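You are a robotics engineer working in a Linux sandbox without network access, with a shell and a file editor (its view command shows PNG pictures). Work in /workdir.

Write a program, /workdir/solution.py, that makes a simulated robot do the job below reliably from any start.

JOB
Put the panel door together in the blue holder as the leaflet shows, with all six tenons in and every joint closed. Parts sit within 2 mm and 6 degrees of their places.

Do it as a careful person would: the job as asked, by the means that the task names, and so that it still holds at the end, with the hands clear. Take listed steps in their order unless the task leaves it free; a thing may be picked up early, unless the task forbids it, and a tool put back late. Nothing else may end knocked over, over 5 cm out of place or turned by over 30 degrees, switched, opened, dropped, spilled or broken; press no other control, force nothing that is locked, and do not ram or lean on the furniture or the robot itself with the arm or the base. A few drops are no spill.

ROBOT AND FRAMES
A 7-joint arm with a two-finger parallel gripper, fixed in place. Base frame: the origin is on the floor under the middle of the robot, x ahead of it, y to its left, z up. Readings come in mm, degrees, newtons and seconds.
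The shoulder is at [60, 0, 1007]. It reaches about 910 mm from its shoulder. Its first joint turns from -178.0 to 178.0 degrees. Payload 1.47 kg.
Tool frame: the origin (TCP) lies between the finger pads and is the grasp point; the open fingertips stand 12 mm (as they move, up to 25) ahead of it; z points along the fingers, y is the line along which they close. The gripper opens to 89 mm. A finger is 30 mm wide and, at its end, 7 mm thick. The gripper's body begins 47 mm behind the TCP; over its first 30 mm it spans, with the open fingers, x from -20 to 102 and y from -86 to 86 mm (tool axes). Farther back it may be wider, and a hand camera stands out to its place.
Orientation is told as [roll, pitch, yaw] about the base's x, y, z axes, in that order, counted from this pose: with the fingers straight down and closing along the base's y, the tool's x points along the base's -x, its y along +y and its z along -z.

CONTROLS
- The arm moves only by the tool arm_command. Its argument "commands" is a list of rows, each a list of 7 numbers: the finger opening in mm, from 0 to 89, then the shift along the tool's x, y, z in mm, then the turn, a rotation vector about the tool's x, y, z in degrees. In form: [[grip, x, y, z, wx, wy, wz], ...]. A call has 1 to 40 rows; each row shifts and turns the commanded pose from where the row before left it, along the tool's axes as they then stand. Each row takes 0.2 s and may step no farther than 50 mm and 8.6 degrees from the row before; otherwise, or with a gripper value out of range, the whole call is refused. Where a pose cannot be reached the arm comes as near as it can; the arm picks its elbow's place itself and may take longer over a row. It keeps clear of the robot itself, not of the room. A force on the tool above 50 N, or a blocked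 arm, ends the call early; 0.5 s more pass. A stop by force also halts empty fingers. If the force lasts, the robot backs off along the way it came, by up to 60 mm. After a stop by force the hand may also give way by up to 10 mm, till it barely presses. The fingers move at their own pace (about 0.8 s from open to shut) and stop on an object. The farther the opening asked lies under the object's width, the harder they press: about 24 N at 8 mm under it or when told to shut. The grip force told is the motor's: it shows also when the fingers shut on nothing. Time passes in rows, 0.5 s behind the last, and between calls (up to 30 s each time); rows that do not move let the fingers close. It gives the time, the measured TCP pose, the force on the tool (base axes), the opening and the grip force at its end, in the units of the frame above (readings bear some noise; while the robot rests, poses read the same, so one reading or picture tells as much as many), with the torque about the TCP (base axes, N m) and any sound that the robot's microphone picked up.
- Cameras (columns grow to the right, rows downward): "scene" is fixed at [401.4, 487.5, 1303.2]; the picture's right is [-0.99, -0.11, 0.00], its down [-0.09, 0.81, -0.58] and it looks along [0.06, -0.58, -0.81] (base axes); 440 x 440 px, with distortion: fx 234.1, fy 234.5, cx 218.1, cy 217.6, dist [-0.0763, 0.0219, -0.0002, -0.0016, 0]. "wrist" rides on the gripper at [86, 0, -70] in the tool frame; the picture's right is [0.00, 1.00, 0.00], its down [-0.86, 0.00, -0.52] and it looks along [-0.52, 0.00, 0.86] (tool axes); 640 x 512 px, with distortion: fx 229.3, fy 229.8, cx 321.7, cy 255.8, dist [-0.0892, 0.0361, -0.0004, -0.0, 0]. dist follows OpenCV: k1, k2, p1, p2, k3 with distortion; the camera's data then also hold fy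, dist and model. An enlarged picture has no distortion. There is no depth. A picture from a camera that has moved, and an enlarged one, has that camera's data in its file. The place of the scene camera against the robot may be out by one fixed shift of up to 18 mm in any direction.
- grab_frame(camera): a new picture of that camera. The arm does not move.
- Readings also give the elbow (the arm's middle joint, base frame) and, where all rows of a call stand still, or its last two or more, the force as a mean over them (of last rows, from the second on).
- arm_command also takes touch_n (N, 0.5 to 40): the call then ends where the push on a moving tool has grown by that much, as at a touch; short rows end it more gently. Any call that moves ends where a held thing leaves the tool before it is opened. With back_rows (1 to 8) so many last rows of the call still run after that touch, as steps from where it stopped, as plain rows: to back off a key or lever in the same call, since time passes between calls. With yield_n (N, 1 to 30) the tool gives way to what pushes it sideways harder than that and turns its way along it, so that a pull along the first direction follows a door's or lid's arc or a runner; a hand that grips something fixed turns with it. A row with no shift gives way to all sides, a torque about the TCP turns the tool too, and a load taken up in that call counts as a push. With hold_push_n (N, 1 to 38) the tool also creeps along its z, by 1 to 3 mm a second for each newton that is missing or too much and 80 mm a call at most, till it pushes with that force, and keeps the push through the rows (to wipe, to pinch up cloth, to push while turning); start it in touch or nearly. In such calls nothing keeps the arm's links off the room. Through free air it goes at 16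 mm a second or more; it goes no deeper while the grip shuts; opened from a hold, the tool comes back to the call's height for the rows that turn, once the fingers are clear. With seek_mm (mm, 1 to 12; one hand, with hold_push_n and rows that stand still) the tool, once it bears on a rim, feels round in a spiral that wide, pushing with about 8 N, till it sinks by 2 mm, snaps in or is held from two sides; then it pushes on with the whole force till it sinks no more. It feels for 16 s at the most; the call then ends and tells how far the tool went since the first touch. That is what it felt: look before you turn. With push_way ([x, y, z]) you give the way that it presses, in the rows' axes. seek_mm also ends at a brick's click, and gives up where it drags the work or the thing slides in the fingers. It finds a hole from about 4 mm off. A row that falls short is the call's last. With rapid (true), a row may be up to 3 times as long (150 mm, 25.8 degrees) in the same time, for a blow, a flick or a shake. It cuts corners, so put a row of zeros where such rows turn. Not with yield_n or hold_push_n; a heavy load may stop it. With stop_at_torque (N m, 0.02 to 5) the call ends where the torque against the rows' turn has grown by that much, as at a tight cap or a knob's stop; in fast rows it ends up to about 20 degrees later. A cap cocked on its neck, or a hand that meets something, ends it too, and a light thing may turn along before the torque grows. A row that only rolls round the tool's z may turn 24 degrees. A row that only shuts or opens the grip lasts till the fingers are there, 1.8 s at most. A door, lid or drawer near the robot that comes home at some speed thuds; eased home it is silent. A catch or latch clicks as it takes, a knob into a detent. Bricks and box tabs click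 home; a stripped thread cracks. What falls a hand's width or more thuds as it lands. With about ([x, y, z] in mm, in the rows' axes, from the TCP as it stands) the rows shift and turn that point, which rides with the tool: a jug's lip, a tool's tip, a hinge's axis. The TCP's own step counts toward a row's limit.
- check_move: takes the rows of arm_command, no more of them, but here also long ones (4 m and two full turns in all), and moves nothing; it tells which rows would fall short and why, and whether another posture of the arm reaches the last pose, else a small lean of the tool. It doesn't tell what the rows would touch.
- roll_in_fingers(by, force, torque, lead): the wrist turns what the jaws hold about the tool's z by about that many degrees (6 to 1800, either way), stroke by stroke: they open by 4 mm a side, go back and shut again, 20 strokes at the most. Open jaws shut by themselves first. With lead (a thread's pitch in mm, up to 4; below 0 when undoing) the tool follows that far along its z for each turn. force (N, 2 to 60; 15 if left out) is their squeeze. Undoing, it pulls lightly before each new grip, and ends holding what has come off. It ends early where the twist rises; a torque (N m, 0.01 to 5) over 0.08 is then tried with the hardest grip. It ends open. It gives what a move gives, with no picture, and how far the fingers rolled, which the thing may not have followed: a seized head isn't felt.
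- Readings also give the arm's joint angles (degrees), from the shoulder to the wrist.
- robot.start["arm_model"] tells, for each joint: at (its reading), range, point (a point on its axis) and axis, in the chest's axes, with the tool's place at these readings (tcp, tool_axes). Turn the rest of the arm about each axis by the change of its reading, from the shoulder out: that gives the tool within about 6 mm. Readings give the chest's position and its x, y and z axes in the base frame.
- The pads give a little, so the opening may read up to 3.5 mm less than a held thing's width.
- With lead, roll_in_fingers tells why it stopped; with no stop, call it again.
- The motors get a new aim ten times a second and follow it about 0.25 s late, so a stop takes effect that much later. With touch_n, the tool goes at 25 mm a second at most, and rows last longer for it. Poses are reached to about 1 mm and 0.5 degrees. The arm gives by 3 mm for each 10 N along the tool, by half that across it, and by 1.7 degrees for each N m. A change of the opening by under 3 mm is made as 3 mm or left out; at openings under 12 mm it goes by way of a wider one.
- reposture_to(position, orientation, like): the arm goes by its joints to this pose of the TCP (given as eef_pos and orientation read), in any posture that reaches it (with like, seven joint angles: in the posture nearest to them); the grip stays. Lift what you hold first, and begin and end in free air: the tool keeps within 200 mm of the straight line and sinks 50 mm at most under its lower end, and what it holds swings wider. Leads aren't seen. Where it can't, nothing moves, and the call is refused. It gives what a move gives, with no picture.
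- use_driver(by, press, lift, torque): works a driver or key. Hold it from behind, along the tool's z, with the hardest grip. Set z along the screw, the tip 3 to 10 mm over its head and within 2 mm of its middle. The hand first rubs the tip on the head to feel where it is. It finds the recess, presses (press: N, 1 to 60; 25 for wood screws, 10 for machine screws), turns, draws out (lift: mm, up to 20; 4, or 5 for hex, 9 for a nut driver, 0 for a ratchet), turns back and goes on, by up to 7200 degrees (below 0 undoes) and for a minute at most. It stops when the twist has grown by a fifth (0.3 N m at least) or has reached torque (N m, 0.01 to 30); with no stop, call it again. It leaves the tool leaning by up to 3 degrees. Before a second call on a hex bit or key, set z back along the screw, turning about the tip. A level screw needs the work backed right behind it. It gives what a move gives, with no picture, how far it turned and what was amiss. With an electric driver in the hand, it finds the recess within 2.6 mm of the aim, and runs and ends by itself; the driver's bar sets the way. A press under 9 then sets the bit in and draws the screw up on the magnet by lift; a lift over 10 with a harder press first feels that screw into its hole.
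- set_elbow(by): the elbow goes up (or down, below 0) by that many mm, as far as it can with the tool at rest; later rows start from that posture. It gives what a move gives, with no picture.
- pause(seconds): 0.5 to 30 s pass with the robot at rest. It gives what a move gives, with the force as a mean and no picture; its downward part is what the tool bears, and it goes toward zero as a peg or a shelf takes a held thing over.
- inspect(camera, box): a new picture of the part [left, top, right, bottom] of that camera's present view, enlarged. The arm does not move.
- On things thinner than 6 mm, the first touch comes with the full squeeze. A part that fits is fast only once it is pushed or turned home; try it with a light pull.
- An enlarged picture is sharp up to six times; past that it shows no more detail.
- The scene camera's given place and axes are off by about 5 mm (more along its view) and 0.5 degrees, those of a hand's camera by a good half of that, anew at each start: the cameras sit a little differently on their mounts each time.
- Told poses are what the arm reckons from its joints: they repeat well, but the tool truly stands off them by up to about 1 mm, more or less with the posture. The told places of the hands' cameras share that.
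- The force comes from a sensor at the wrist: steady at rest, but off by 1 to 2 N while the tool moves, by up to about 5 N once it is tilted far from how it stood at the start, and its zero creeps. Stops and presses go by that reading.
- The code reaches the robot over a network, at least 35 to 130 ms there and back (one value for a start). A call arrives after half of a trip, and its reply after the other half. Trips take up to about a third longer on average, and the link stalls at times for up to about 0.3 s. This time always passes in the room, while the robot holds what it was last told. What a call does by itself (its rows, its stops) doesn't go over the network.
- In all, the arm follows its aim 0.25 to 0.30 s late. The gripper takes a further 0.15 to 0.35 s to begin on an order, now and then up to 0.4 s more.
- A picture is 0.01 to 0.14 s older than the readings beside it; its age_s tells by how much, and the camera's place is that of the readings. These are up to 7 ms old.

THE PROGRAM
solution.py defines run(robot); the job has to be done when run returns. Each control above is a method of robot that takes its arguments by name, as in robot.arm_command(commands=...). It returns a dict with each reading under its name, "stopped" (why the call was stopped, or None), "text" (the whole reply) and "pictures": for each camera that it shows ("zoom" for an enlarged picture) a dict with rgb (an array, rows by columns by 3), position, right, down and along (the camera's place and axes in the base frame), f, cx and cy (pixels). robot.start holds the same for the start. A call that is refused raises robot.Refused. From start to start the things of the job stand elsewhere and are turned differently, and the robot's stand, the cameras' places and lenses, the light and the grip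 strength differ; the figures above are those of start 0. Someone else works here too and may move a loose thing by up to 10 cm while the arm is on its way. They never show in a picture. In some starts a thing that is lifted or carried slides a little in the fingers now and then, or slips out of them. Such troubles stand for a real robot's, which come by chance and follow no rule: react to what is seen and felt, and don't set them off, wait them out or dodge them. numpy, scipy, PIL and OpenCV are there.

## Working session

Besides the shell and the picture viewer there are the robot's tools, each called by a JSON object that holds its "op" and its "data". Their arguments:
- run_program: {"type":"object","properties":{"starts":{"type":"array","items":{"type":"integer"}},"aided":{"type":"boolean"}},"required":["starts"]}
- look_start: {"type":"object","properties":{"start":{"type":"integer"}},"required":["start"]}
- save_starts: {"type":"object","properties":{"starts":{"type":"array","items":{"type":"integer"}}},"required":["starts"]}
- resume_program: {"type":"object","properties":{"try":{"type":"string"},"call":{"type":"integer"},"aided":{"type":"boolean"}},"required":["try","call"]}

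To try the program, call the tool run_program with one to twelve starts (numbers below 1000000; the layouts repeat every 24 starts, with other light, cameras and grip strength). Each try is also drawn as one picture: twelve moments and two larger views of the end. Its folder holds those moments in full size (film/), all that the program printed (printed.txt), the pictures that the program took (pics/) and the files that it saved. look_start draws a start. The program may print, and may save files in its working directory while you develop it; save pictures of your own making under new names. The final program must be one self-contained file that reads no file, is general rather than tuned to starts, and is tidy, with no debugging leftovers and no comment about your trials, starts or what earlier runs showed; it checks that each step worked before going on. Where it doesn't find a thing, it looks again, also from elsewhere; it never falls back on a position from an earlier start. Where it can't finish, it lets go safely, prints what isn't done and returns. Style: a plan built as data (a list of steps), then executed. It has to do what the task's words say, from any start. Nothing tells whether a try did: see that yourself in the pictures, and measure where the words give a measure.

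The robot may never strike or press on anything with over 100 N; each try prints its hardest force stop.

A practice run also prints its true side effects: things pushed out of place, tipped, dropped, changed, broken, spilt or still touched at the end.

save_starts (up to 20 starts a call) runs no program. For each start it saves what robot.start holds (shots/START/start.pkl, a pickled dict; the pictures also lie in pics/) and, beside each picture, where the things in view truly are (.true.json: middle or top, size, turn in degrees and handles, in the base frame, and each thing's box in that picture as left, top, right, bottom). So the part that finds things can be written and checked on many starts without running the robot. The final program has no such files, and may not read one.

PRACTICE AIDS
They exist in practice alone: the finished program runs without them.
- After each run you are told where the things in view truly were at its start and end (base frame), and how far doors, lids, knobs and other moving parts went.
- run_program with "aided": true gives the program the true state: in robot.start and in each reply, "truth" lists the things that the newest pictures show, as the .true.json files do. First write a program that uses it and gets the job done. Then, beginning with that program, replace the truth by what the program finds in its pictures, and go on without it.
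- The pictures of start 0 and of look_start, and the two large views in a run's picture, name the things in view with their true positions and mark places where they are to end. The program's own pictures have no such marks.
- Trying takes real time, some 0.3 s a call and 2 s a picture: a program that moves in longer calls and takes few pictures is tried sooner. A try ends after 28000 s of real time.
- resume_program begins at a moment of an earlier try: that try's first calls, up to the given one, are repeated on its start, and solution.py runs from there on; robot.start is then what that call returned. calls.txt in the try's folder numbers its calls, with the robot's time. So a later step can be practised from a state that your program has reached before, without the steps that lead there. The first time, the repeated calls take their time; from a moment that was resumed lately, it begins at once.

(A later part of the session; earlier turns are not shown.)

View /tmp/a.png

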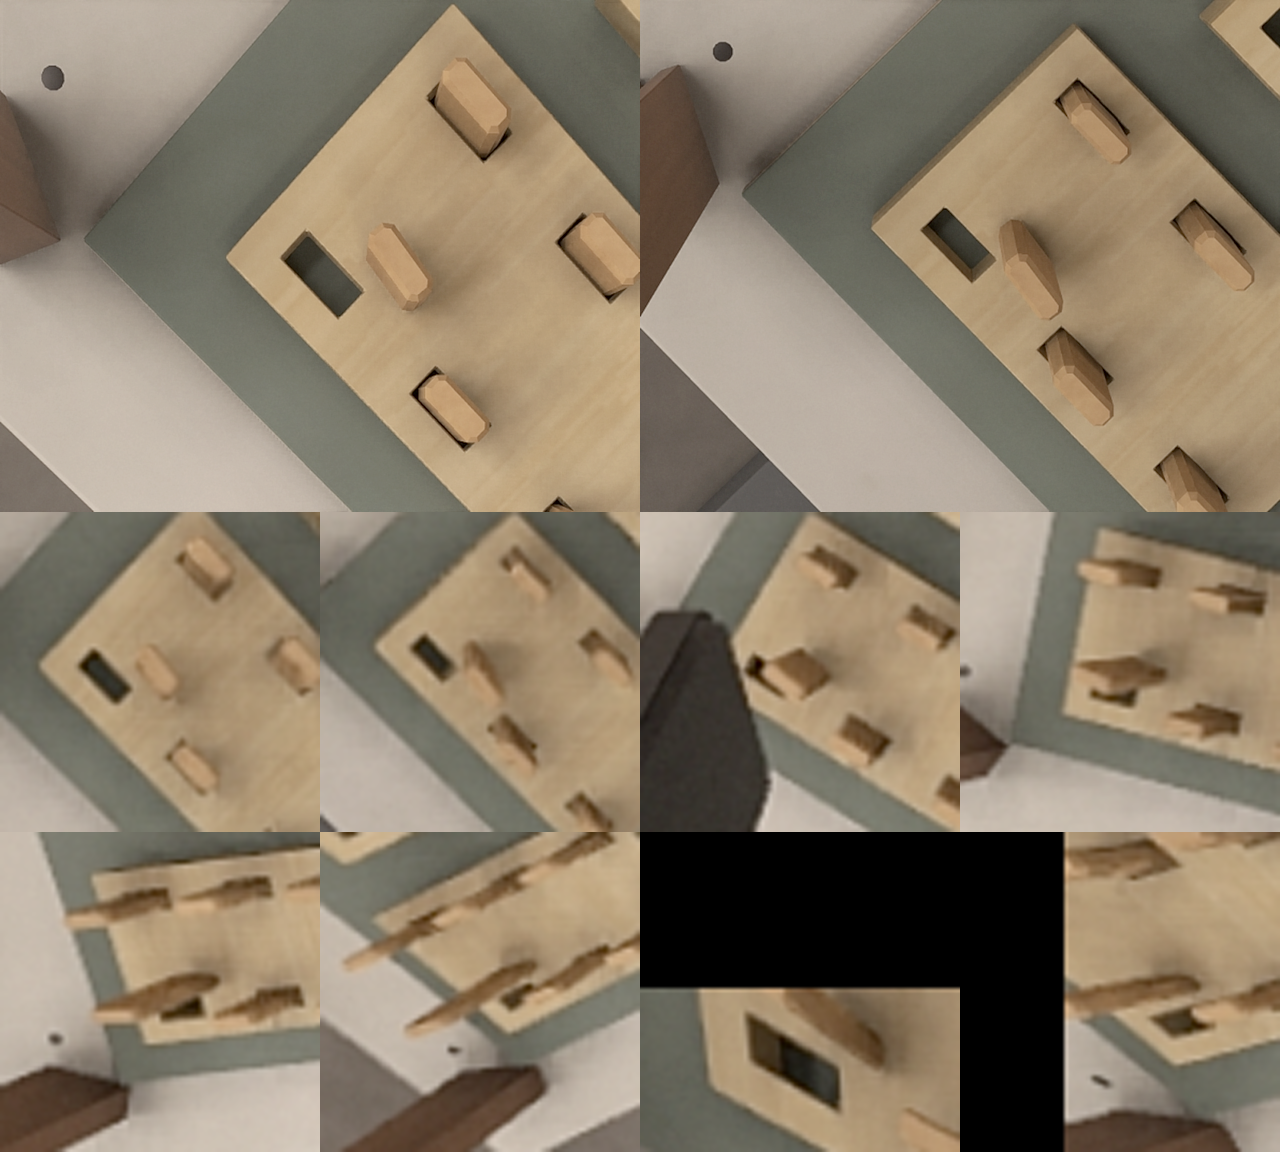

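```bash
cd /workdir/dev; wc -l p*.py; cat p7_look.py
```

```text
  154 p1_geom.py
  212 p2_arm.py
  143 p3_shapes.py
  243 p4_vision.py
  168 p5_find.py
  199 p6_plan.py
  351 p7_look.py
  359 p8_job.py
 1829 total
# ---------------------------------------------------------------- looking

KIT = {STILE: 2, MIDDLE_RAIL: 1, END_RAIL: 2, PANEL: 2, TENON: 6}
RAILS = (MIDDLE_RAIL, END_RAIL)
# Places over the table for wide views: x and y in the holder's frame, and the tool's outward lean.
STATIONS = [(300, -170, 15), (140, -100, 22), (-40, -110, 28), (-230, -70, 35), (-400, -130, 30), (-260, -250, 15)]
MORE_STATIONS = [(-330, 20, 20), (-130, 60, 10), (90, 60, 10), (330, 30, 20), (170, -270, 0), (-60, -270, 0)]
STATION_HEIGHT = 300.0
# The empty hand passes over the tallest loose part, since that may have been moved.
TRAVEL_HEIGHT = 160.0


class Camera:
    """The wrist camera, with what has been learnt about its mount and its colours."""

    def __init__(self, arm):
        self.arm, self.mount, self.board_tint = arm, np.eye(4), (-0.05, -0.1)
        self.first = self.view(arm.robot.start["pictures"]["wrist"])

    def view(self, picture):
        return View(picture, self.arm.tool, self.arm.gap + 1, self)

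    def wide(self):
        return self.view(self.arm.robot.grab_frame(camera="wrist")["pictures"]["wrist"])

    def zoom(self, points):
        """An enlarged view of as many of the points as the camera has before it."""
        size = np.array(self.first.rgb.shape[1::-1])
        pixels = np.clip(self.first.project(carry(self.first.tool @ inverse(self.arm.tool), points)), 0, size)
        half = size / 2 * np.clip(((np.ptp(pixels, axis=0) + 16) / size).max(), 1 / 6, 1)
        middle = np.clip((pixels.min(0) + pixels.max(0)) / 2, half, size - half)
        box = np.r_[middle - half, middle + half].round().astype(int).tolist()
        return self.view(self.arm.robot.inspect(camera="wrist", box=box)["pictures"]["zoom"])

    def calibrate(self, holder, views):
        """Finds the mount from the fixtures and the open fingers; returns the holder's pose, or None."""
        fit = fit_edges(FIXTURES, holder, views, (3, 3, 5, 0.2, 0.1, 0.4, 3, 3, 5, 0.3, 0.3, 0.3))
        self.mount = fit.mount @ self.mount
        fingers = self.zoom(carry(self.arm.tool, FINGERS.edges.reshape(-1, 3)))
        fingers.hand = Boxes()
        for spread in (2.5, 0.5):
            pads = fit_edges(FINGERS, fingers.tool, [fingers], [spread] * 3 + [0.01] * 3)
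            held = 0.01 if pads.support > 0.85 else spread
            if pads.support > 0.85:
                self.mount = inverse(pads.pose) @ fingers.tool @ self.mount
            fit = fit_edges(FIXTURES, levelled(fit.pose), views,
                            [spread] * 3 + [0.1, 0.05, 0.3] + [held] * 3 + [0.3] * 3)
            self.mount = fit.mount @ self.mount
        if fit.support < 0.6:
            self.mount = np.eye(4)
            return None
        bare = carry(fit.pose, [(x, y, BOARD_TOP) for x in range(-200, 200, 10) for y in (-60, 60, 85)])
        self.board_tint = np.median(np.concatenate(
            [tints(sample(view.smoothed, view.project(bare)))[view.sees(bare, Boxes())] for view in views]), axis=0)
        return levelled(fit.pose)


def levelled(pose, limit=1.5):
    """The pose with one axis set truly upright, if it nearly is."""
    axis = pose[:3, np.argmax(np.abs(pose[2, :3]))]
    axis = axis * np.sign(axis[2])
    tilt = angle_between(axis, Z)
    turn = spin(unit(np.cross(axis, Z)) * tilt * (tilt < limit))
    return frame((turn @ pose)[:3, :3], pose[:3, 3])


def leeway(shape, length):
    """The spread of a pose that moves the shape's corners by about that length."""
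    return np.r_[[length] * 3, np.degrees(0.7 * length / np.sqrt((shape.half ** 2).sum() - shape.half ** 2))]


def around(point, size):
    return point + CORNERS * size


@dataclass(eq=False)
class Part:
    shape: Shape
    pose: np.ndarray
    seat: object = None


class Workplace:
    """What is known about the things on the table, and the ways to learn it."""

    def __init__(self, arm):
        self.arm, self.camera, self.planner = arm, Camera(arm), Planner(arm.kinematics)
        self.holder = self.leaflet = None
        self.parts = []
        self.load = Boxes()

    def things(self, *without):
        things = [(shape, self.holder) for shape in (HOLDER, RACKS, BOARD)]
        if self.leaflet is not None:
            things.append((LEAFLET, self.leaflet))
        return things + [(part.shape, part.pose) for part in self.parts if part not in without]

    def screens(self, *without):
        return sum((shape.solid.at(pose) for shape, pose in self.things(*without)), Boxes())

    def obstacles(self, *without):
        solids = [(shape.hull if shape in KIT else shape.solid).at(pose) for shape, pose in self.things(*without)]
        return sum(solids, FURNITURE.at(self.holder))

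    def route_to(self, pose):
        carried = hand_boxes(self.arm.gap) + self.load
        if self.arm.opening > self.arm.gap + 3 or not len(self.load.poses):
            carried = carried + finger_boxes(self.arm.opening)
        far = np.linalg.norm((pose - self.arm.aim)[:2, 3]) > 100 and not len(self.load.poses)
        return self.planner.route(self.arm.aim, pose, carried, self.obstacles(),
                                  self.holder[2, 3] + TRAVEL_HEIGHT * far)

    def travel(self, pose, path=None):
        path = path or self.route_to(pose)
        if path is None:
            raise Setback("there is no free way for the hand")
        if not self.arm.follow(path + [pose]):
            raise Setback(f"the arm was stopped on its way ({self.arm.stopped})")
        self.arm.resync()
        self.arm.keep_elbow_up()

    def outlook(self, place, lean):
        """The tool over a place, leaning away from the robot, with its camera on the far side."""
        bearing = self.arm.kinematics.bearing(place)
        return self.planner.drawn_in(tool_pose(place, bearing + 180, carry(spin(Z * bearing), -Y * lean)[:2]))

    def stations(self, places=STATIONS):
        poses = [self.outlook(carry(self.holder, (x, y, STATION_HEIGHT)), lean) for x, y, lean in places]
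        return [pose for pose in poses if self.planner.room(pose, hand_boxes(WIDE_OPEN), self.obstacles()) > 12]

    def wide_views(self, places=STATIONS):
        self.arm.opening = WIDE_OPEN
        stations, views = self.stations(places), []
        if stations and distance(self.arm.aim, stations[-1])[0] < distance(self.arm.aim, stations[0])[0]:
            stations.reverse()
        for station in stations:
            self.travel(station)
            views.append(self.camera.wide())
        return views

    def close_views(self, points):
        """Enlarged views of the points, from the two nearest stations that have them in sight."""
        def remoteness(station):
            local = carry(self.camera.first.tool @ inverse(station), points)
            eye = carry(station, CAMERA_PLACE)
            hidden = ~self.camera.first.sees(local, Boxes()) | self.screens().hide(points, eye)
            return np.linalg.norm(points.mean(0) - eye) + 500 * hidden.mean()

        views = []
        for station in sorted(self.stations(STATIONS + MORE_STATIONS), key=remoteness)[:2]:
            self.travel(station)
            views.append(self.camera.zoom(points))
        return views

    def look_at(self, point, tool, size, height=110):
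        """An enlarged view round a point, with the tool turned as given and as near as is safe."""
        for extra in range(0, 240, 20):
            pose = self.planner.drawn_in(shift(point - carry(tool, (0.4 * extra, 0, height + extra))) @ tool)
            if self.planner.room(pose, hand_boxes(self.arm.opening), self.obstacles()) > 15:
                self.travel(pose)
                return self.camera.zoom(around(point, size))
        raise Setback("there is no room for a close look")

    def find_fixtures(self):
        """Finds the holder and calibrates the camera on it; returns the wide views taken for that."""
        shoulder = self.arm.kinematics.shoulder
        self.arm.opening = WIDE_OPEN
        self.arm.move(raised(self.arm.aim, max(0, shoulder[2] + 85 - self.arm.aim[2, 3])))
        for radius, bearing in itertools.product((415, 330, 520), (8, 35, -20, 65, -50)):
            self.arm.reposture(self.outlook(shoulder + carry(spin(Z * bearing), (radius, 0, 85)), 15))
            self.holder = find_holder(self.camera.wide())
            if self.holder is not None:
                views = self.wide_views()
                self.holder = self.camera.calibrate(self.holder, views)
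                if self.holder is not None:
                    return views
        raise Setback("the holder was not found")

    def missing(self, *shapes):
        return sum(KIT[shape] for shape in shapes) - sum(part.shape in shapes for part in self.parts)

    def is_gone(self, part, views):
        """Whether the views show the part's place without its colour and without its edges."""
        fill = Evidence(views, part.shape.colour, self.things(part)).fill(part.shape, part.pose)
        if fill is None or part.shape is TENON:
            return (fill or 0) < -0.4
        return fill < 0.1 and (not part.seat or fit_edges(
            part.shape, part.pose, views, leeway(part.shape, 1), self.screens(part)).support < 0.5)

    def forget_moved(self, views):
        """Forgets the parts that the views show to be gone; tells whether there were any."""
        gone = [part for part in self.parts if self.is_gone(part, views)]
        self.parts = [part for part in self.parts if part not in gone]
        return bool(gone)

    def take_stock(self, likely):
        """Brings the list of parts up to date. Places where a shape is likely to be are looked at first."""
        views = self.find_fixtures() if self.holder is None else self.wide_views()
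        self.leaflet = next((pose for pose in (find_leaflet(views, self.holder), self.leaflet)
                             if pose is not None), None)
        self.forget_moved(views)
        for shape, poses in [(TENON, TENON_SOCKETS), (PANEL, PANEL_SLOTS), *likely]:
            self.look_for(shape, [self.holder @ pose for pose in poses])
        self.search_table(views)
        if self.missing(*KIT):
            self.search_table(views + self.wide_views(MORE_STATIONS))

    def look_for(self, shape, poses):
        """Adds the parts that close views show at these poses."""
        poses = [pose for pose in poses if not any(
            part.shape.hull.at(part.pose).contain(pose[None, :3, 3] + Z * 2)[0] for part in self.parts)]
        if poses and self.missing(shape):
            views = self.close_views(carry(shift(Z * 3), shape.hull.at(*poses).corners()))
            for pose in poses:
                fit = fit_edges(shape, pose, views, leeway(shape, 1.2), self.screens())
                if fit.support > 0.62 and fit.points > 40 and self.missing(shape):
                    self.parts.append(Part(shape, levelled(fit.pose)))

    def search_table(self, views):
        """Adds the missing parts that the wide views show anywhere on the table."""
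        found = []
        for shapes in ((STILE,), RAILS, (PANEL,), (TENON,)):
            while self.missing(*shapes) and (part := self.find(shapes[0], views)):
                found.append(part)
                self.parts.append(part)
        for part in found:
            if part.shape is STILE:
                self.tell_mortises(part)
            elif part.shape in RAILS:
                self.tell_grooves(part)

    def find(self, shape, views):
        """A part of that shape that is not known yet, or None. Pale ones are confirmed from near by."""
        step = max(3.0, 0.7 * shape.half.min())
        top = TABLE_TOP + step + min(130, 2 * shape.half.max() + 25)
        points = carry(self.holder, np.mgrid[-460:520:step, -280:330:step, TABLE_TOP + 2:top:step].reshape(3, -1).T)
        evidence = Evidence(views, shape.colour, self.things())
        for blob in evidence.blobs(points, step, 8 * shape.half.prod())[:8]:
            fit, best_views = self.search(shape, evidence, blob), views
            if fit and fit.support > 0.5 and shape.colour == "pale":
                middle, size = fit.pose[:3, 3], shape.half.max() + 10
                best_views = self.close_views(around(middle, size))
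                close = Evidence(best_views, shape.colour, self.things())
                fit = self.search(shape, close, close.hull(points[np.linalg.norm(points - middle, axis=1) < size]))
            if fit and fit.support > 0.6:
                part = Part(shape, fit.pose)
                self.refit(part, best_views, shape.plain)
                return part
        return None

    def search(self, shape, evidence, seeds):
        """The best fit of the shape to its colour about these points, or None."""
        fits = [fit_edges(shape.plain, pose, evidence.views, leeway(shape, 2), evidence.solid)
                for pose in evidence.search(shape, seeds, self.holder[2, 3] + TABLE_TOP)]
        fits = [fit for fit in fits if (evidence.fill(shape, fit.pose) or 0) > (0.1 if shape is TENON else 0.45)]
        return max(fits, key=lambda fit: fit.support * evidence.cover(shape, fit.pose[None])[0][0], default=None)

    def slot_votes(self, part, slots, turn):
        """Takes one close view of a part's slotted face after another.

        After each it yields, for the part's pose and for that pose turned, how many points
        of the slots have been in sight, and what share of them showed.
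        """
        def slant(station):
            return -abs(unit(carry(station, CAMERA_PLACE) - part.pose[:3, 3]) @ part.pose[:3, 2])

        shape, screens, votes = part.shape, self.screens(part), np.zeros((2, 2))
        for station in sorted(self.stations(), key=slant):
            self.travel(station)
            views = [self.camera.zoom(carry(part.pose, CORNERS * np.minimum(shape.half, 65)))]
            pose = fit_edges(shape.plain, part.pose, views, leeway(shape, 1.5), screens).pose
            votes += [edge_votes(shape, slots, side, views, screens) for side in (pose, pose @ turn)]
            yield votes[:, 0], votes[:, 1] / np.maximum(votes[:, 0], 1)

    def tell_mortises(self, stile):
        """Turns a stile's pose so that its mortises are where the views show them."""
        lead, turn = 0, spin(X * 180)
        for seen, shares in self.slot_votes(stile, STILE_SLOTS, turn):
            lead = (seen * (shares - 0.5)) @ (1, -1)
            if abs(lead) > 20 + 0.15 * seen.sum():
                break
        if lead < 0:
            stile.pose = stile.pose @ turn

    def tell_grooves(self, rail):
        """Finds which of a rail's sides are grooved."""
        shares, turn = np.zeros(2), spin(Z * 180)
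        for count, (seen, shares) in enumerate(self.slot_votes(rail, RAIL_GROOVE, turn)):
            if count and seen.min() >= 10 and np.abs(shares - 0.45).min() > 0.2 and shares.max() > 0.45:
                break
        rail.shape = MIDDLE_RAIL if shares.min() > 0.45 else END_RAIL
        if shares[1] > shares[0]:
            rail.pose = rail.pose @ turn

    def refit(self, part, views, shape):
        """Fits a loose part anew. One that rests on the board or the table is level, and its height is known."""
        def bottom(pose):
            return shape.hull.at(pose).corners()[:, 2].min() - self.holder[2, 3]

        screens = self.screens(part)
        spread = leeway(shape, 1.2) * (4 if part.shape is STILE else 1, 1, 1, 1, 1, 1)
        free = fit_edges(shape, part.pose, views, spread, screens)
        part.pose, pose = free.pose, levelled(free.pose, 4)
        upright = np.abs(pose[2, :3]) > 0.9999
        floor = min(BOARD_TOP, TABLE_TOP, key=lambda level: abs(level - bottom(pose)))
        if upright.any() and abs(floor - bottom(pose)) < 4.4:
            spread = np.r_[np.where(upright, 0.25, 0.8), np.where(upright, spread[3:], 0.05)]
            if shape is PANEL:
                spread[3] = 1.5
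            resting = fit_edges(shape, raised(pose, floor - bottom(pose)), views, spread, screens)
            if resting.support > free.support - 0.1:
                part.pose = raised(resting.pose, max(0, floor - bottom(resting.pose)))

    def examine(self, part, grasp):
        """Measures a part closely, ending with the hand before it."""
        shape, tool = part.shape, part.pose @ grasp.tool
        long = shape is STILE and abs(part.pose[2, 0]) < 0.5
        spots = carry(part.pose, [X * 150, X * -150] if long else [grasp.contact])
        size = min(shape.half.max() + 6, 45)
        views = [self.look_at(spot, tool, size, 90) for spot in self.nearest_first(spots)]
        if self.forget_moved([self.camera.wide()]):
            raise Setback("a part has been moved")
        self.travel(backed(tool))
        views.append(self.camera.zoom(around(carry(part.pose, grasp.contact), size)))
        self.refit(part, views, shape)
        fits = [fit_edges(shape, part.pose, [view], leeway(shape, 0.4), self.screens(part)) for view in views]
        if fits[-1].points < 20 or any(fit.support < 0.65 for fit in fits if fit.points >= 20):
            self.parts.remove(part)
            raise Setback(f"the {shape.name} is not where it was")

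    def measure_seat(self, seat, tool):
        """Looks at what is to take a part; returns how it stands off the drawing."""
        mouths = carry(self.holder, seat.mouths)
        hosts = [part for part in self.parts
                 if part.seat and part.shape.hull.grown(10).at(part.pose).contain(mouths).any()]
        host = assembly([(part.shape, part.seat.pose) for part in hosts] or [(HOLDER, np.eye(4))])
        # Seen from as far as the held part's end will be, errors of the camera's mount cancel out.
        height = np.linalg.norm(raised(tool, seat.depth + 14)[:3, 3] - mouths.mean(0))
        views = [self.look_at(mouth, tool, (28, 28, 10), height) for mouth in self.nearest_first(mouths)]
        fit = fit_edges(host, self.holder, views, (1.2, 1.2, 0.25, 0.1, 0.05, 0.4),
                        self.screens(*hosts).grown(-0.3), frame(self.holder[:3, :3], mouths.mean(0)))
        if fit.support > 0.55:
            return fit.pose @ inverse(self.holder)
        if self.forget_moved([self.camera.wide()]):
            raise Setback("a part has been moved")
        return np.eye(4)

    def nearest_first(self, points):
        return sorted(points, key=lambda point: np.linalg.norm(point - self.arm.aim[:3, 3]))
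```

```bash
cd /workdir/dev; cat p8_job.py
```

```text
# ---------------------------------------------------------------- the plan

@dataclass(eq=False)
class Seat:
    """Where a part belongs in the holder's frame, how deep it slides in, and where it enters.

    A part with a drop is let go that far above its seat, which leaves room for a deeper grip.
    One that sticks higher than its slack is drawn out again, instead of being pressed home.
    """
    shape: Shape
    pose: np.ndarray
    depth: float
    mouths: list
    drop: float = 0.0
    slack: float = np.inf


@dataclass
class Step:
    title: str
    seats: list


JOINTS = (-JOINT_SPACING, 0, JOINT_SPACING)
PLAN = [
    Step("lower stile into the holder",
         [Seat(STILE, shift(0, 0, 20), 17.5, [(x, 0, 12) for x in (-150, 150)], slack=3.5)]),
    Step("three tenons into the lower stile",
         [Seat(TENON, shift(x, 0, 39.5), 18.5, [(x, 0, 40)], 5) for x in JOINTS]),
    Step("three rails onto the tenons, grooves inward",
         [Seat(END_RAIL if x else MIDDLE_RAIL, shift(x, 0, 102.5) @ spin(Z * 180 * (x > 0)), 17.5, [(x, 0, 48)])
          for x in JOINTS]),
    Step("two panels down the grooves",
         [Seat(PANEL, shift(x, 0, 101.5), 132.5, [(x + side, 0, 165) for side in (-70, 70)]) for x in (-75, 75)]),
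    Step("three tenons into the rails",
         [Seat(TENON, shift(x, 0, 164.5), 18.5, [(x, 0, 165)], 6) for x in JOINTS]),
    Step("upper stile onto the tenons",
         [Seat(STILE, shift(0, 0, 185) @ spin(X * 180), 17.5, [(x, 0, 172) for x in (-150, 150)])]),
]


# ---------------------------------------------------------------- doing the job

SEATING_TOLERANCE = 1.5
# Sideways shifts of the aim, along and through the door, for one attempt after another.
PROBES = [(0, 0), (0, 0), (1.5, 0), (-1.5, 0), (0, 1.2), (0, -1.2)]
WIGGLES = (1.0, 1.8, 2.6)
SIDEWAYS_STIFFNESS = 6.0
MOST_SETBACKS = 5


class Joiner:
    """Carries out the plan, one part after another."""

    def __init__(self, robot):
        self.arm = Arm(robot)
        self.place = Workplace(self.arm)
        self.camera, self.planner = self.place.camera, self.place.planner
        self.held = self.grasp = self.grip = None
        self.closed_up = False

    def open_seats(self, step):
        return [seat for seat in step.seats if all(part.seat is not seat for part in self.place.parts)]

    def loose(self):
        return [part for part in self.place.parts if part.seat is None]

    def fitting(self, shape, pose, seat, obstacles):
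        """The best transfer of a part to a seat, or None."""
        if seat.shape is not shape:
            return None
        goal = raised(self.place.holder @ seat.pose, seat.drop)
        return self.planner.transfer(shape, pose, [goal], seat.depth + HOVER - seat.drop, obstacles)

    def free_spots(self, part, obstacles):
        """Free places on the board for a part, each as the poses that it could take there; the best first."""
        shape, holder = part.shape, self.place.holder
        standing = Boxes(*(values[obstacles.corners()[:, 2].reshape(-1, 8).max(1) > holder[2, 3] - 5]
                           for values in (obstacles.poses, obstacles.halves)))
        if shape is PANEL:
            yield [holder @ slot for slot in PANEL_SLOTS if not standing.contain(carry(holder @ slot, [Z]))[0]]
            return
        for resting in shape.restings:
            height = BOARD_TOP + np.abs(resting[2, :3]) @ shape.half
            poses = [holder @ shift(x, y, height) @ spin(Z * yaw) @ resting
                     for x in range(-360, 361, 40) for y in range(-200, 81, 20) for yaw in (0, 90)]
            rooms = [shape.hull.at(pose).clearance(standing + shape.hull.at(part.pose), 45)
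                     - np.linalg.norm(pose[:2, 3] - self.arm.kinematics.shoulder[:2]) / 100 for pose in poses]
            for index in np.argsort(rooms)[::-1][:12:2]:
                turned = [frame((spin(Z * turn) @ poses[index])[:3, :3], poses[index][:3, 3])
                          for turn in range(0, 360, 45)]
                yield [pose for pose in turned if shape.hull.at(pose).clearance(standing) > 8]

    def parking(self, part, seats):
        """A transfer to a free spot from where the part can go to one of the seats, if any are given."""
        shape, obstacles = part.shape, self.place.obstacles(part)
        for goals in self.free_spots(part, obstacles):
            while goals and (transfer := self.planner.transfer(shape, part.pose, goals, LIFT, obstacles)):
                if not seats or any(self.fitting(shape, transfer.goal, seat, obstacles) for seat in seats):
                    return transfer
                goals = [goal for goal in goals
                         if not any(np.allclose(goal @ turn, transfer.goal) for turn in shape.symmetries)]
        return None

    def advance(self, seats):
        """Fits one part into one of the seats, or moves a part so that this becomes possible."""
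        parts = [part for part in self.loose() if any(seat.shape is part.shape for seat in seats)]
        if not parts:
            raise Setback(f"no {seats[0].shape.name} is in sight")
        transfers = [[self.fitting(part.shape, part.pose, seat, self.place.obstacles(part)) for seat in seats]
                     for part in parts]
        costs = np.array([[transfer.cost if transfer else np.inf for transfer in row] for row in transfers])
        # Awkward seats and awkward parts go first, while there is most room; spare parts may wait.
        pairs = [(column.argmin(), j) for j, column in enumerate(costs.T)]
        if len(parts) <= len(seats) or np.isinf(costs).all():
            pairs += [(i, row.argmin()) for i, row in enumerate(costs)]
        tried = []
        for i, j in sorted(pairs, key=lambda pair: -costs[pair]):
            if transfers[i][j]:
                return self.fit_part(parts[i], transfers[i][j], seats[j])
            if np.isinf(costs[i]).all() and i not in tried:
                tried.append(i)
                if transfer := self.parking(parts[i], seats):
                    return self.park(parts[i], transfer)
        for part, other, seat in itertools.product(parts, self.loose(), seats):
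            if other is not part and self.fitting(part.shape, part.pose, seat, self.place.obstacles(part, other)):
                if transfer := self.parking(other, ()):
                    return self.park(other, transfer)
        for part in parts:
            table = OVER_THE_TABLE.at(self.place.holder)
            if drag := self.planner.drag(part.shape, part.pose, self.place.obstacles(part), table):
                self.drag(part, *drag)
                raise Setback(f"the {part.shape.name} had to be dragged to where it can be taken")
        raise Setback(f"no {parts[0].shape.name} can be taken as it lies")

    def drag(self, part, tool, way):
        """Presses lightly on a part with the closed fingertips and draws it along."""
        self.arm.opening = 0.0
        self.place.travel(raised(tool, LIFT))
        self.place.parts.remove(part)
        self.arm.move(raised(tool, -8), 3, touch_n=3)
        pressed = raised(self.arm.aim, -3)
        self.arm.follow([pressed] + straight(pressed, shift(way) @ pressed, 5), touch_n=22)
        self.arm.move(raised(self.arm.aim, LIFT + 5), 10)

    def fit_part(self, part, transfer, seat):
        self.arm.opening = transfer.grasp.opening
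        goal = self.place.measure_seat(seat, transfer.tool) @ raised(transfer.goal, -seat.drop)
        self.pick(part, transfer.grasp)
        felt = self.insert(goal, seat, 12)
        seen = self.release(goal, (0.7, 0.7, 3, 0.7, 0.4, 0.7))[2, 3] - goal[2, 3]
        part.pose, part.seat = goal, seat
        if max(felt - seat.drop, seen) > SEATING_TOLERANCE:
            self.press_home(part)

    def park(self, part, transfer):
        self.pick(part, transfer.grasp)
        self.set_down(transfer.goal)

    def set_down(self, goal):
        part, pose = self.held, inverse(self.place.holder) @ goal
        self.insert(goal, Seat(part.shape, pose, LIFT - HOVER, [pose[:3, 3]]), 4)
        part.pose = levelled(self.release(goal, leeway(part.shape, 1.5)))

    def pick(self, part, grasp):
        self.arm.opening = grasp.opening
        self.place.examine(part, grasp)
        tool = part.pose @ grasp.tool
        self.place.parts.remove(part)
        self.arm.move(backed(tool, STAND_OFF - 8))
        self.arm.move(tool, 10, touch_n=5)
        if distance(self.arm.tool, tool)[0] < 3:
            self.arm.set_fingers(0)
        if abs(self.arm.gap - grasp.width) > 3:
            self.let_go(grasp.opening)
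            raise Setback(f"the {part.shape.name} was missed")
        # The pads centre the part and square it; along them it stays as it stood.
        slide = difference(self.arm.tool, tool) * (1, 0, 1, 0, 1, 0)
        self.held, self.grasp, self.grip = part, grasp, nudge(slide) @ inverse(grasp.tool)
        self.place.load = part.shape.hull.at(self.grip)
        self.arm.move(raised(self.arm.aim, LIFT), 10, touch_n=15)
        self.check_grip()

    def check_grip(self):
        if self.arm.gap < self.grasp.width - 3:
            name = self.held.shape.name
            self.held, self.place.load = None, Boxes()
            raise Setback(f"the {name} slipped out of the fingers")

    def measure_grip(self, knocked):
        """Finds how the part sits in the fingers: it may have slid down, or have been turned."""
        self.check_grip()
        shape, pose, closing = self.held.shape, self.arm.tool @ self.grip, self.arm.tool[:3, 1]
        contact = carry(pose, self.grasp.contact)
        views = [self.camera.zoom(np.r_[[contact], np.clip(
            shape.hull.at(pose).corners(), contact - (70, 70, 140), contact + 70)])]
        if shape is PANEL:
            corners = carry(pose, CORNERS[CORNERS[:, 1] > 0] * shape.half * (1, 0, 1))
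            views += [self.camera.zoom(around(corner, 5))
                      for corner in corners[views[0].sees(corners, shape.hull.grown(-2).at(pose))]]
        level = unit(np.cross(closing, Z))
        axes = frame(np.c_[level, closing, np.cross(level, closing)], contact)
        guesses = [(0, (0.5, 0.5, 2.5, 0.4, 0.2, 0.3), 0.0), (-12, (0.5, 0.5, 4, 0.4, 0.2, 0.3), 0.08)]
        # A panel is seen edge-on, which hardly tells a small turn from a slide.
        if knocked or shape is not PANEL:
            guesses.append((0, (3, 0.5, 3, 0.4, 3, 0.3), 0.02 if knocked else 0.06))
        fit, _ = max(((fit_edges(shape, raised(pose, slide), views, spread, axes=axes), doubt)
                      for slide, spread, doubt in guesses), key=lambda guess: guess[0].support - guess[1])
        if fit.support > 0.5:
            self.grip = inverse(views[0].tool) @ fit.pose
            self.place.load = shape.hull.at(self.grip)

    def above(self, goal):
        return (self.arm.tool @ self.grip - goal)[2, 3]

    def lower(self, height, force):
        """Lowers the held part by that much, unless it bears before; tells whether it got there."""
        end = raised(self.arm.aim, -height)
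        arrived = self.arm.follow(straight(self.arm.aim, end, 3) + [end] * 2, touch_n=force)
        self.check_grip()
        return arrived

    def wiggle(self, radius):
        """Moves the held part once round a level circle."""
        middle = self.arm.aim
        self.arm.follow([shift(carry(spin(Z * turn), X * radius)) @ middle for turn in range(0, 361, 30)]
                        + [middle] * 3)

    def enters(self, goal, seat):
        """Works the part's end into the mouth in two short steps; tells whether it went in."""
        def caught(firmly):
            push, twist = (self.arm.force - force)[2], (self.arm.torque - torque) @ self.arm.tool[:3, 1]
            # A part that is caught at one end would swing in the fingers long before it pushes hard.
            return push > firmly or (push > 1.5 and abs(twist) > 0.1)

        force, torque = self.arm.force, self.arm.torque
        for inside in (3.5, 7.5):
            if not self.lower(self.above(goal) - seat.depth + inside, 10):
                return False
            for radius in WIGGLES:
                if caught(2.5):
                    self.wiggle(radius)
            if caught(6):
                return False
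            aside = (self.arm.force - force) * (1, 1, 0)
            if np.linalg.norm(aside) > 3:
                self.arm.follow([shift(aside / SIDEWAYS_STIFFNESS) @ self.arm.aim] * 3)
        return True

    def insert(self, goal, seat, force):
        """Slides the held part in, feeling about if it meets the rim; returns how far it stays above its goal."""
        self.place.travel(raised(goal, seat.depth + HOVER) @ inverse(self.grip))
        for attempt, probe in enumerate(PROBES):
            self.measure_grip(knocked=attempt > 0)
            aim = shift(self.place.holder[:3, :2] @ probe) @ goal
            start = raised(aim, seat.depth + 3) @ inverse(self.grip)
            if self.arm.settle_at(start, carry(self.place.holder, seat.mouths)) and self.enters(goal, seat):
                self.lower(self.above(goal) - (seat.drop or -2 - force / 2), force)
                if self.above(goal) < seat.slack:
                    return self.above(goal)
            self.arm.move(raised(aim, seat.depth + HOVER) @ inverse(self.grip), 10)
            self.arm.resync()
        raise Setback(f"the {self.held.shape.name} does not go in")

    def let_go(self, opening):
        self.arm.set_fingers(opening)
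        self.held, self.place.load = None, Boxes()
        self.arm.move(backed(self.arm.aim), 15)

    def release(self, goal, spread):
        """Lets go of the part and checks that it stays; returns its pose as seen."""
        part = self.held
        self.let_go(self.grasp.opening)
        view = self.camera.zoom(around(carry(goal, self.grasp.contact), min(part.shape.half.max() + 10, 65)))
        fit = fit_edges(part.shape, goal, [view], spread, self.place.screens().grown(-0.3))
        if fit.support < 0.55:
            raise Setback(f"the {part.shape.name} did not stay in place")
        self.place.parts.append(part)
        return fit.pose

    def press_home(self, part):
        """Presses a part down with the closed fingertips, and feels whether it is in its seat."""
        self.arm.opening = 0.0
        spots = [(x, 0, 0) for x in JOINTS] if part.shape is STILE else [(0, 0, 0)]
        along = self.place.holder[:3, 0]
        for spot in self.place.nearest_first(carry(part.pose, spots) + Z * part.shape.half[2]):
            tools = [touching(spot, heading(along) + side, along[:2] * lean)
                     for lean in range(0, 31, 10) for side in (0, 180)]
            tool = next((tool for tool in tools if self.planner.reaches(raised(tool, 25))), tools[-1])
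            self.place.travel(raised(tool, 25))
            self.arm.move(raised(tool, -14), 3, touch_n=20)
            above = (self.arm.tool - tool)[2, 3]
            self.arm.move(raised(tool, 25 + max(0, above)), 15)
            if above > 2 * SEATING_TOLERANCE:
                part.pose, part.seat = raised(part.pose, above), None
                raise Setback(f"the {part.shape.name} does not go home")

    def free_hand(self):
        """Puts a part that is still held back where it came from, or else straight down."""
        try:
            self.arm.rest()
            self.check_grip()
            part = self.held
            self.set_down(part.pose)
            self.place.parts.remove(part)
        except Setback as setback:
            print(f"Setback: {setback}.")
            if self.held:
                self.arm.move(raised(self.arm.aim, -300), 5, touch_n=4)
                self.let_go(self.grasp.opening)

    def next_seats(self):
        """The open seats of the first step that is not done."""
        return next(filter(None, map(self.open_seats, PLAN)), [])

    def take_stock(self):
        """Looks over the table; a part that turns out to be in an open seat counts as fitted."""
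        seats = self.next_seats() if self.place.holder is not None else []
        self.place.take_stock([(seat.shape, [seat.pose]) for seat in seats])
        for seat, part in itertools.product(seats, self.loose()):
            for turn in part.shape.symmetries if part.shape is seat.shape else ():
                goal = self.place.holder @ seat.pose @ turn
                if np.all(np.less(distance(goal, part.pose), (2.5, 4))):
                    part.pose, part.seat = goal, seat

    def close_up(self):
        """Presses the joints shut and looks the door over."""
        self.press_home(next(part for part in self.place.parts if part.seat is PLAN[-1].seats[0]))
        self.closed_up = True
        if self.place.forget_moved(self.place.wide_views(STATIONS[1:4])):
            raise Setback("a part has left the door")

    def work(self):
        """Does the steps in their order, taking stock anew after each setback; returns what is not done."""
        setbacks, stale = Counter(), True
        while self.next_seats() or not self.closed_up:
            try:
                if stale:
                    self.take_stock()
                stale = False
                self.advance(self.next_seats()) if self.next_seats() else self.close_up()
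            except (Setback, self.arm.robot.Refused) as setback:
                print(f"Setback: {setback}.")
                if self.held:
                    self.free_hand()
                stale, progress = True, len(self.place.parts) - len(self.loose())
                setbacks[progress] += 1
                if setbacks[progress] > MOST_SETBACKS:
                    break
        self.arm.move(self.planner.drawn_in(raised(self.arm.aim, 40)), touch_n=10)
        return [step.title for step in PLAN if self.open_seats(step)] + ["closing the joints"] * (not self.closed_up)


def run(robot):
    undone = Joiner(robot).work()
    for title in undone:
        print(f"Not done: {title}.")
    if not undone:
        print("The door is put together.")
```

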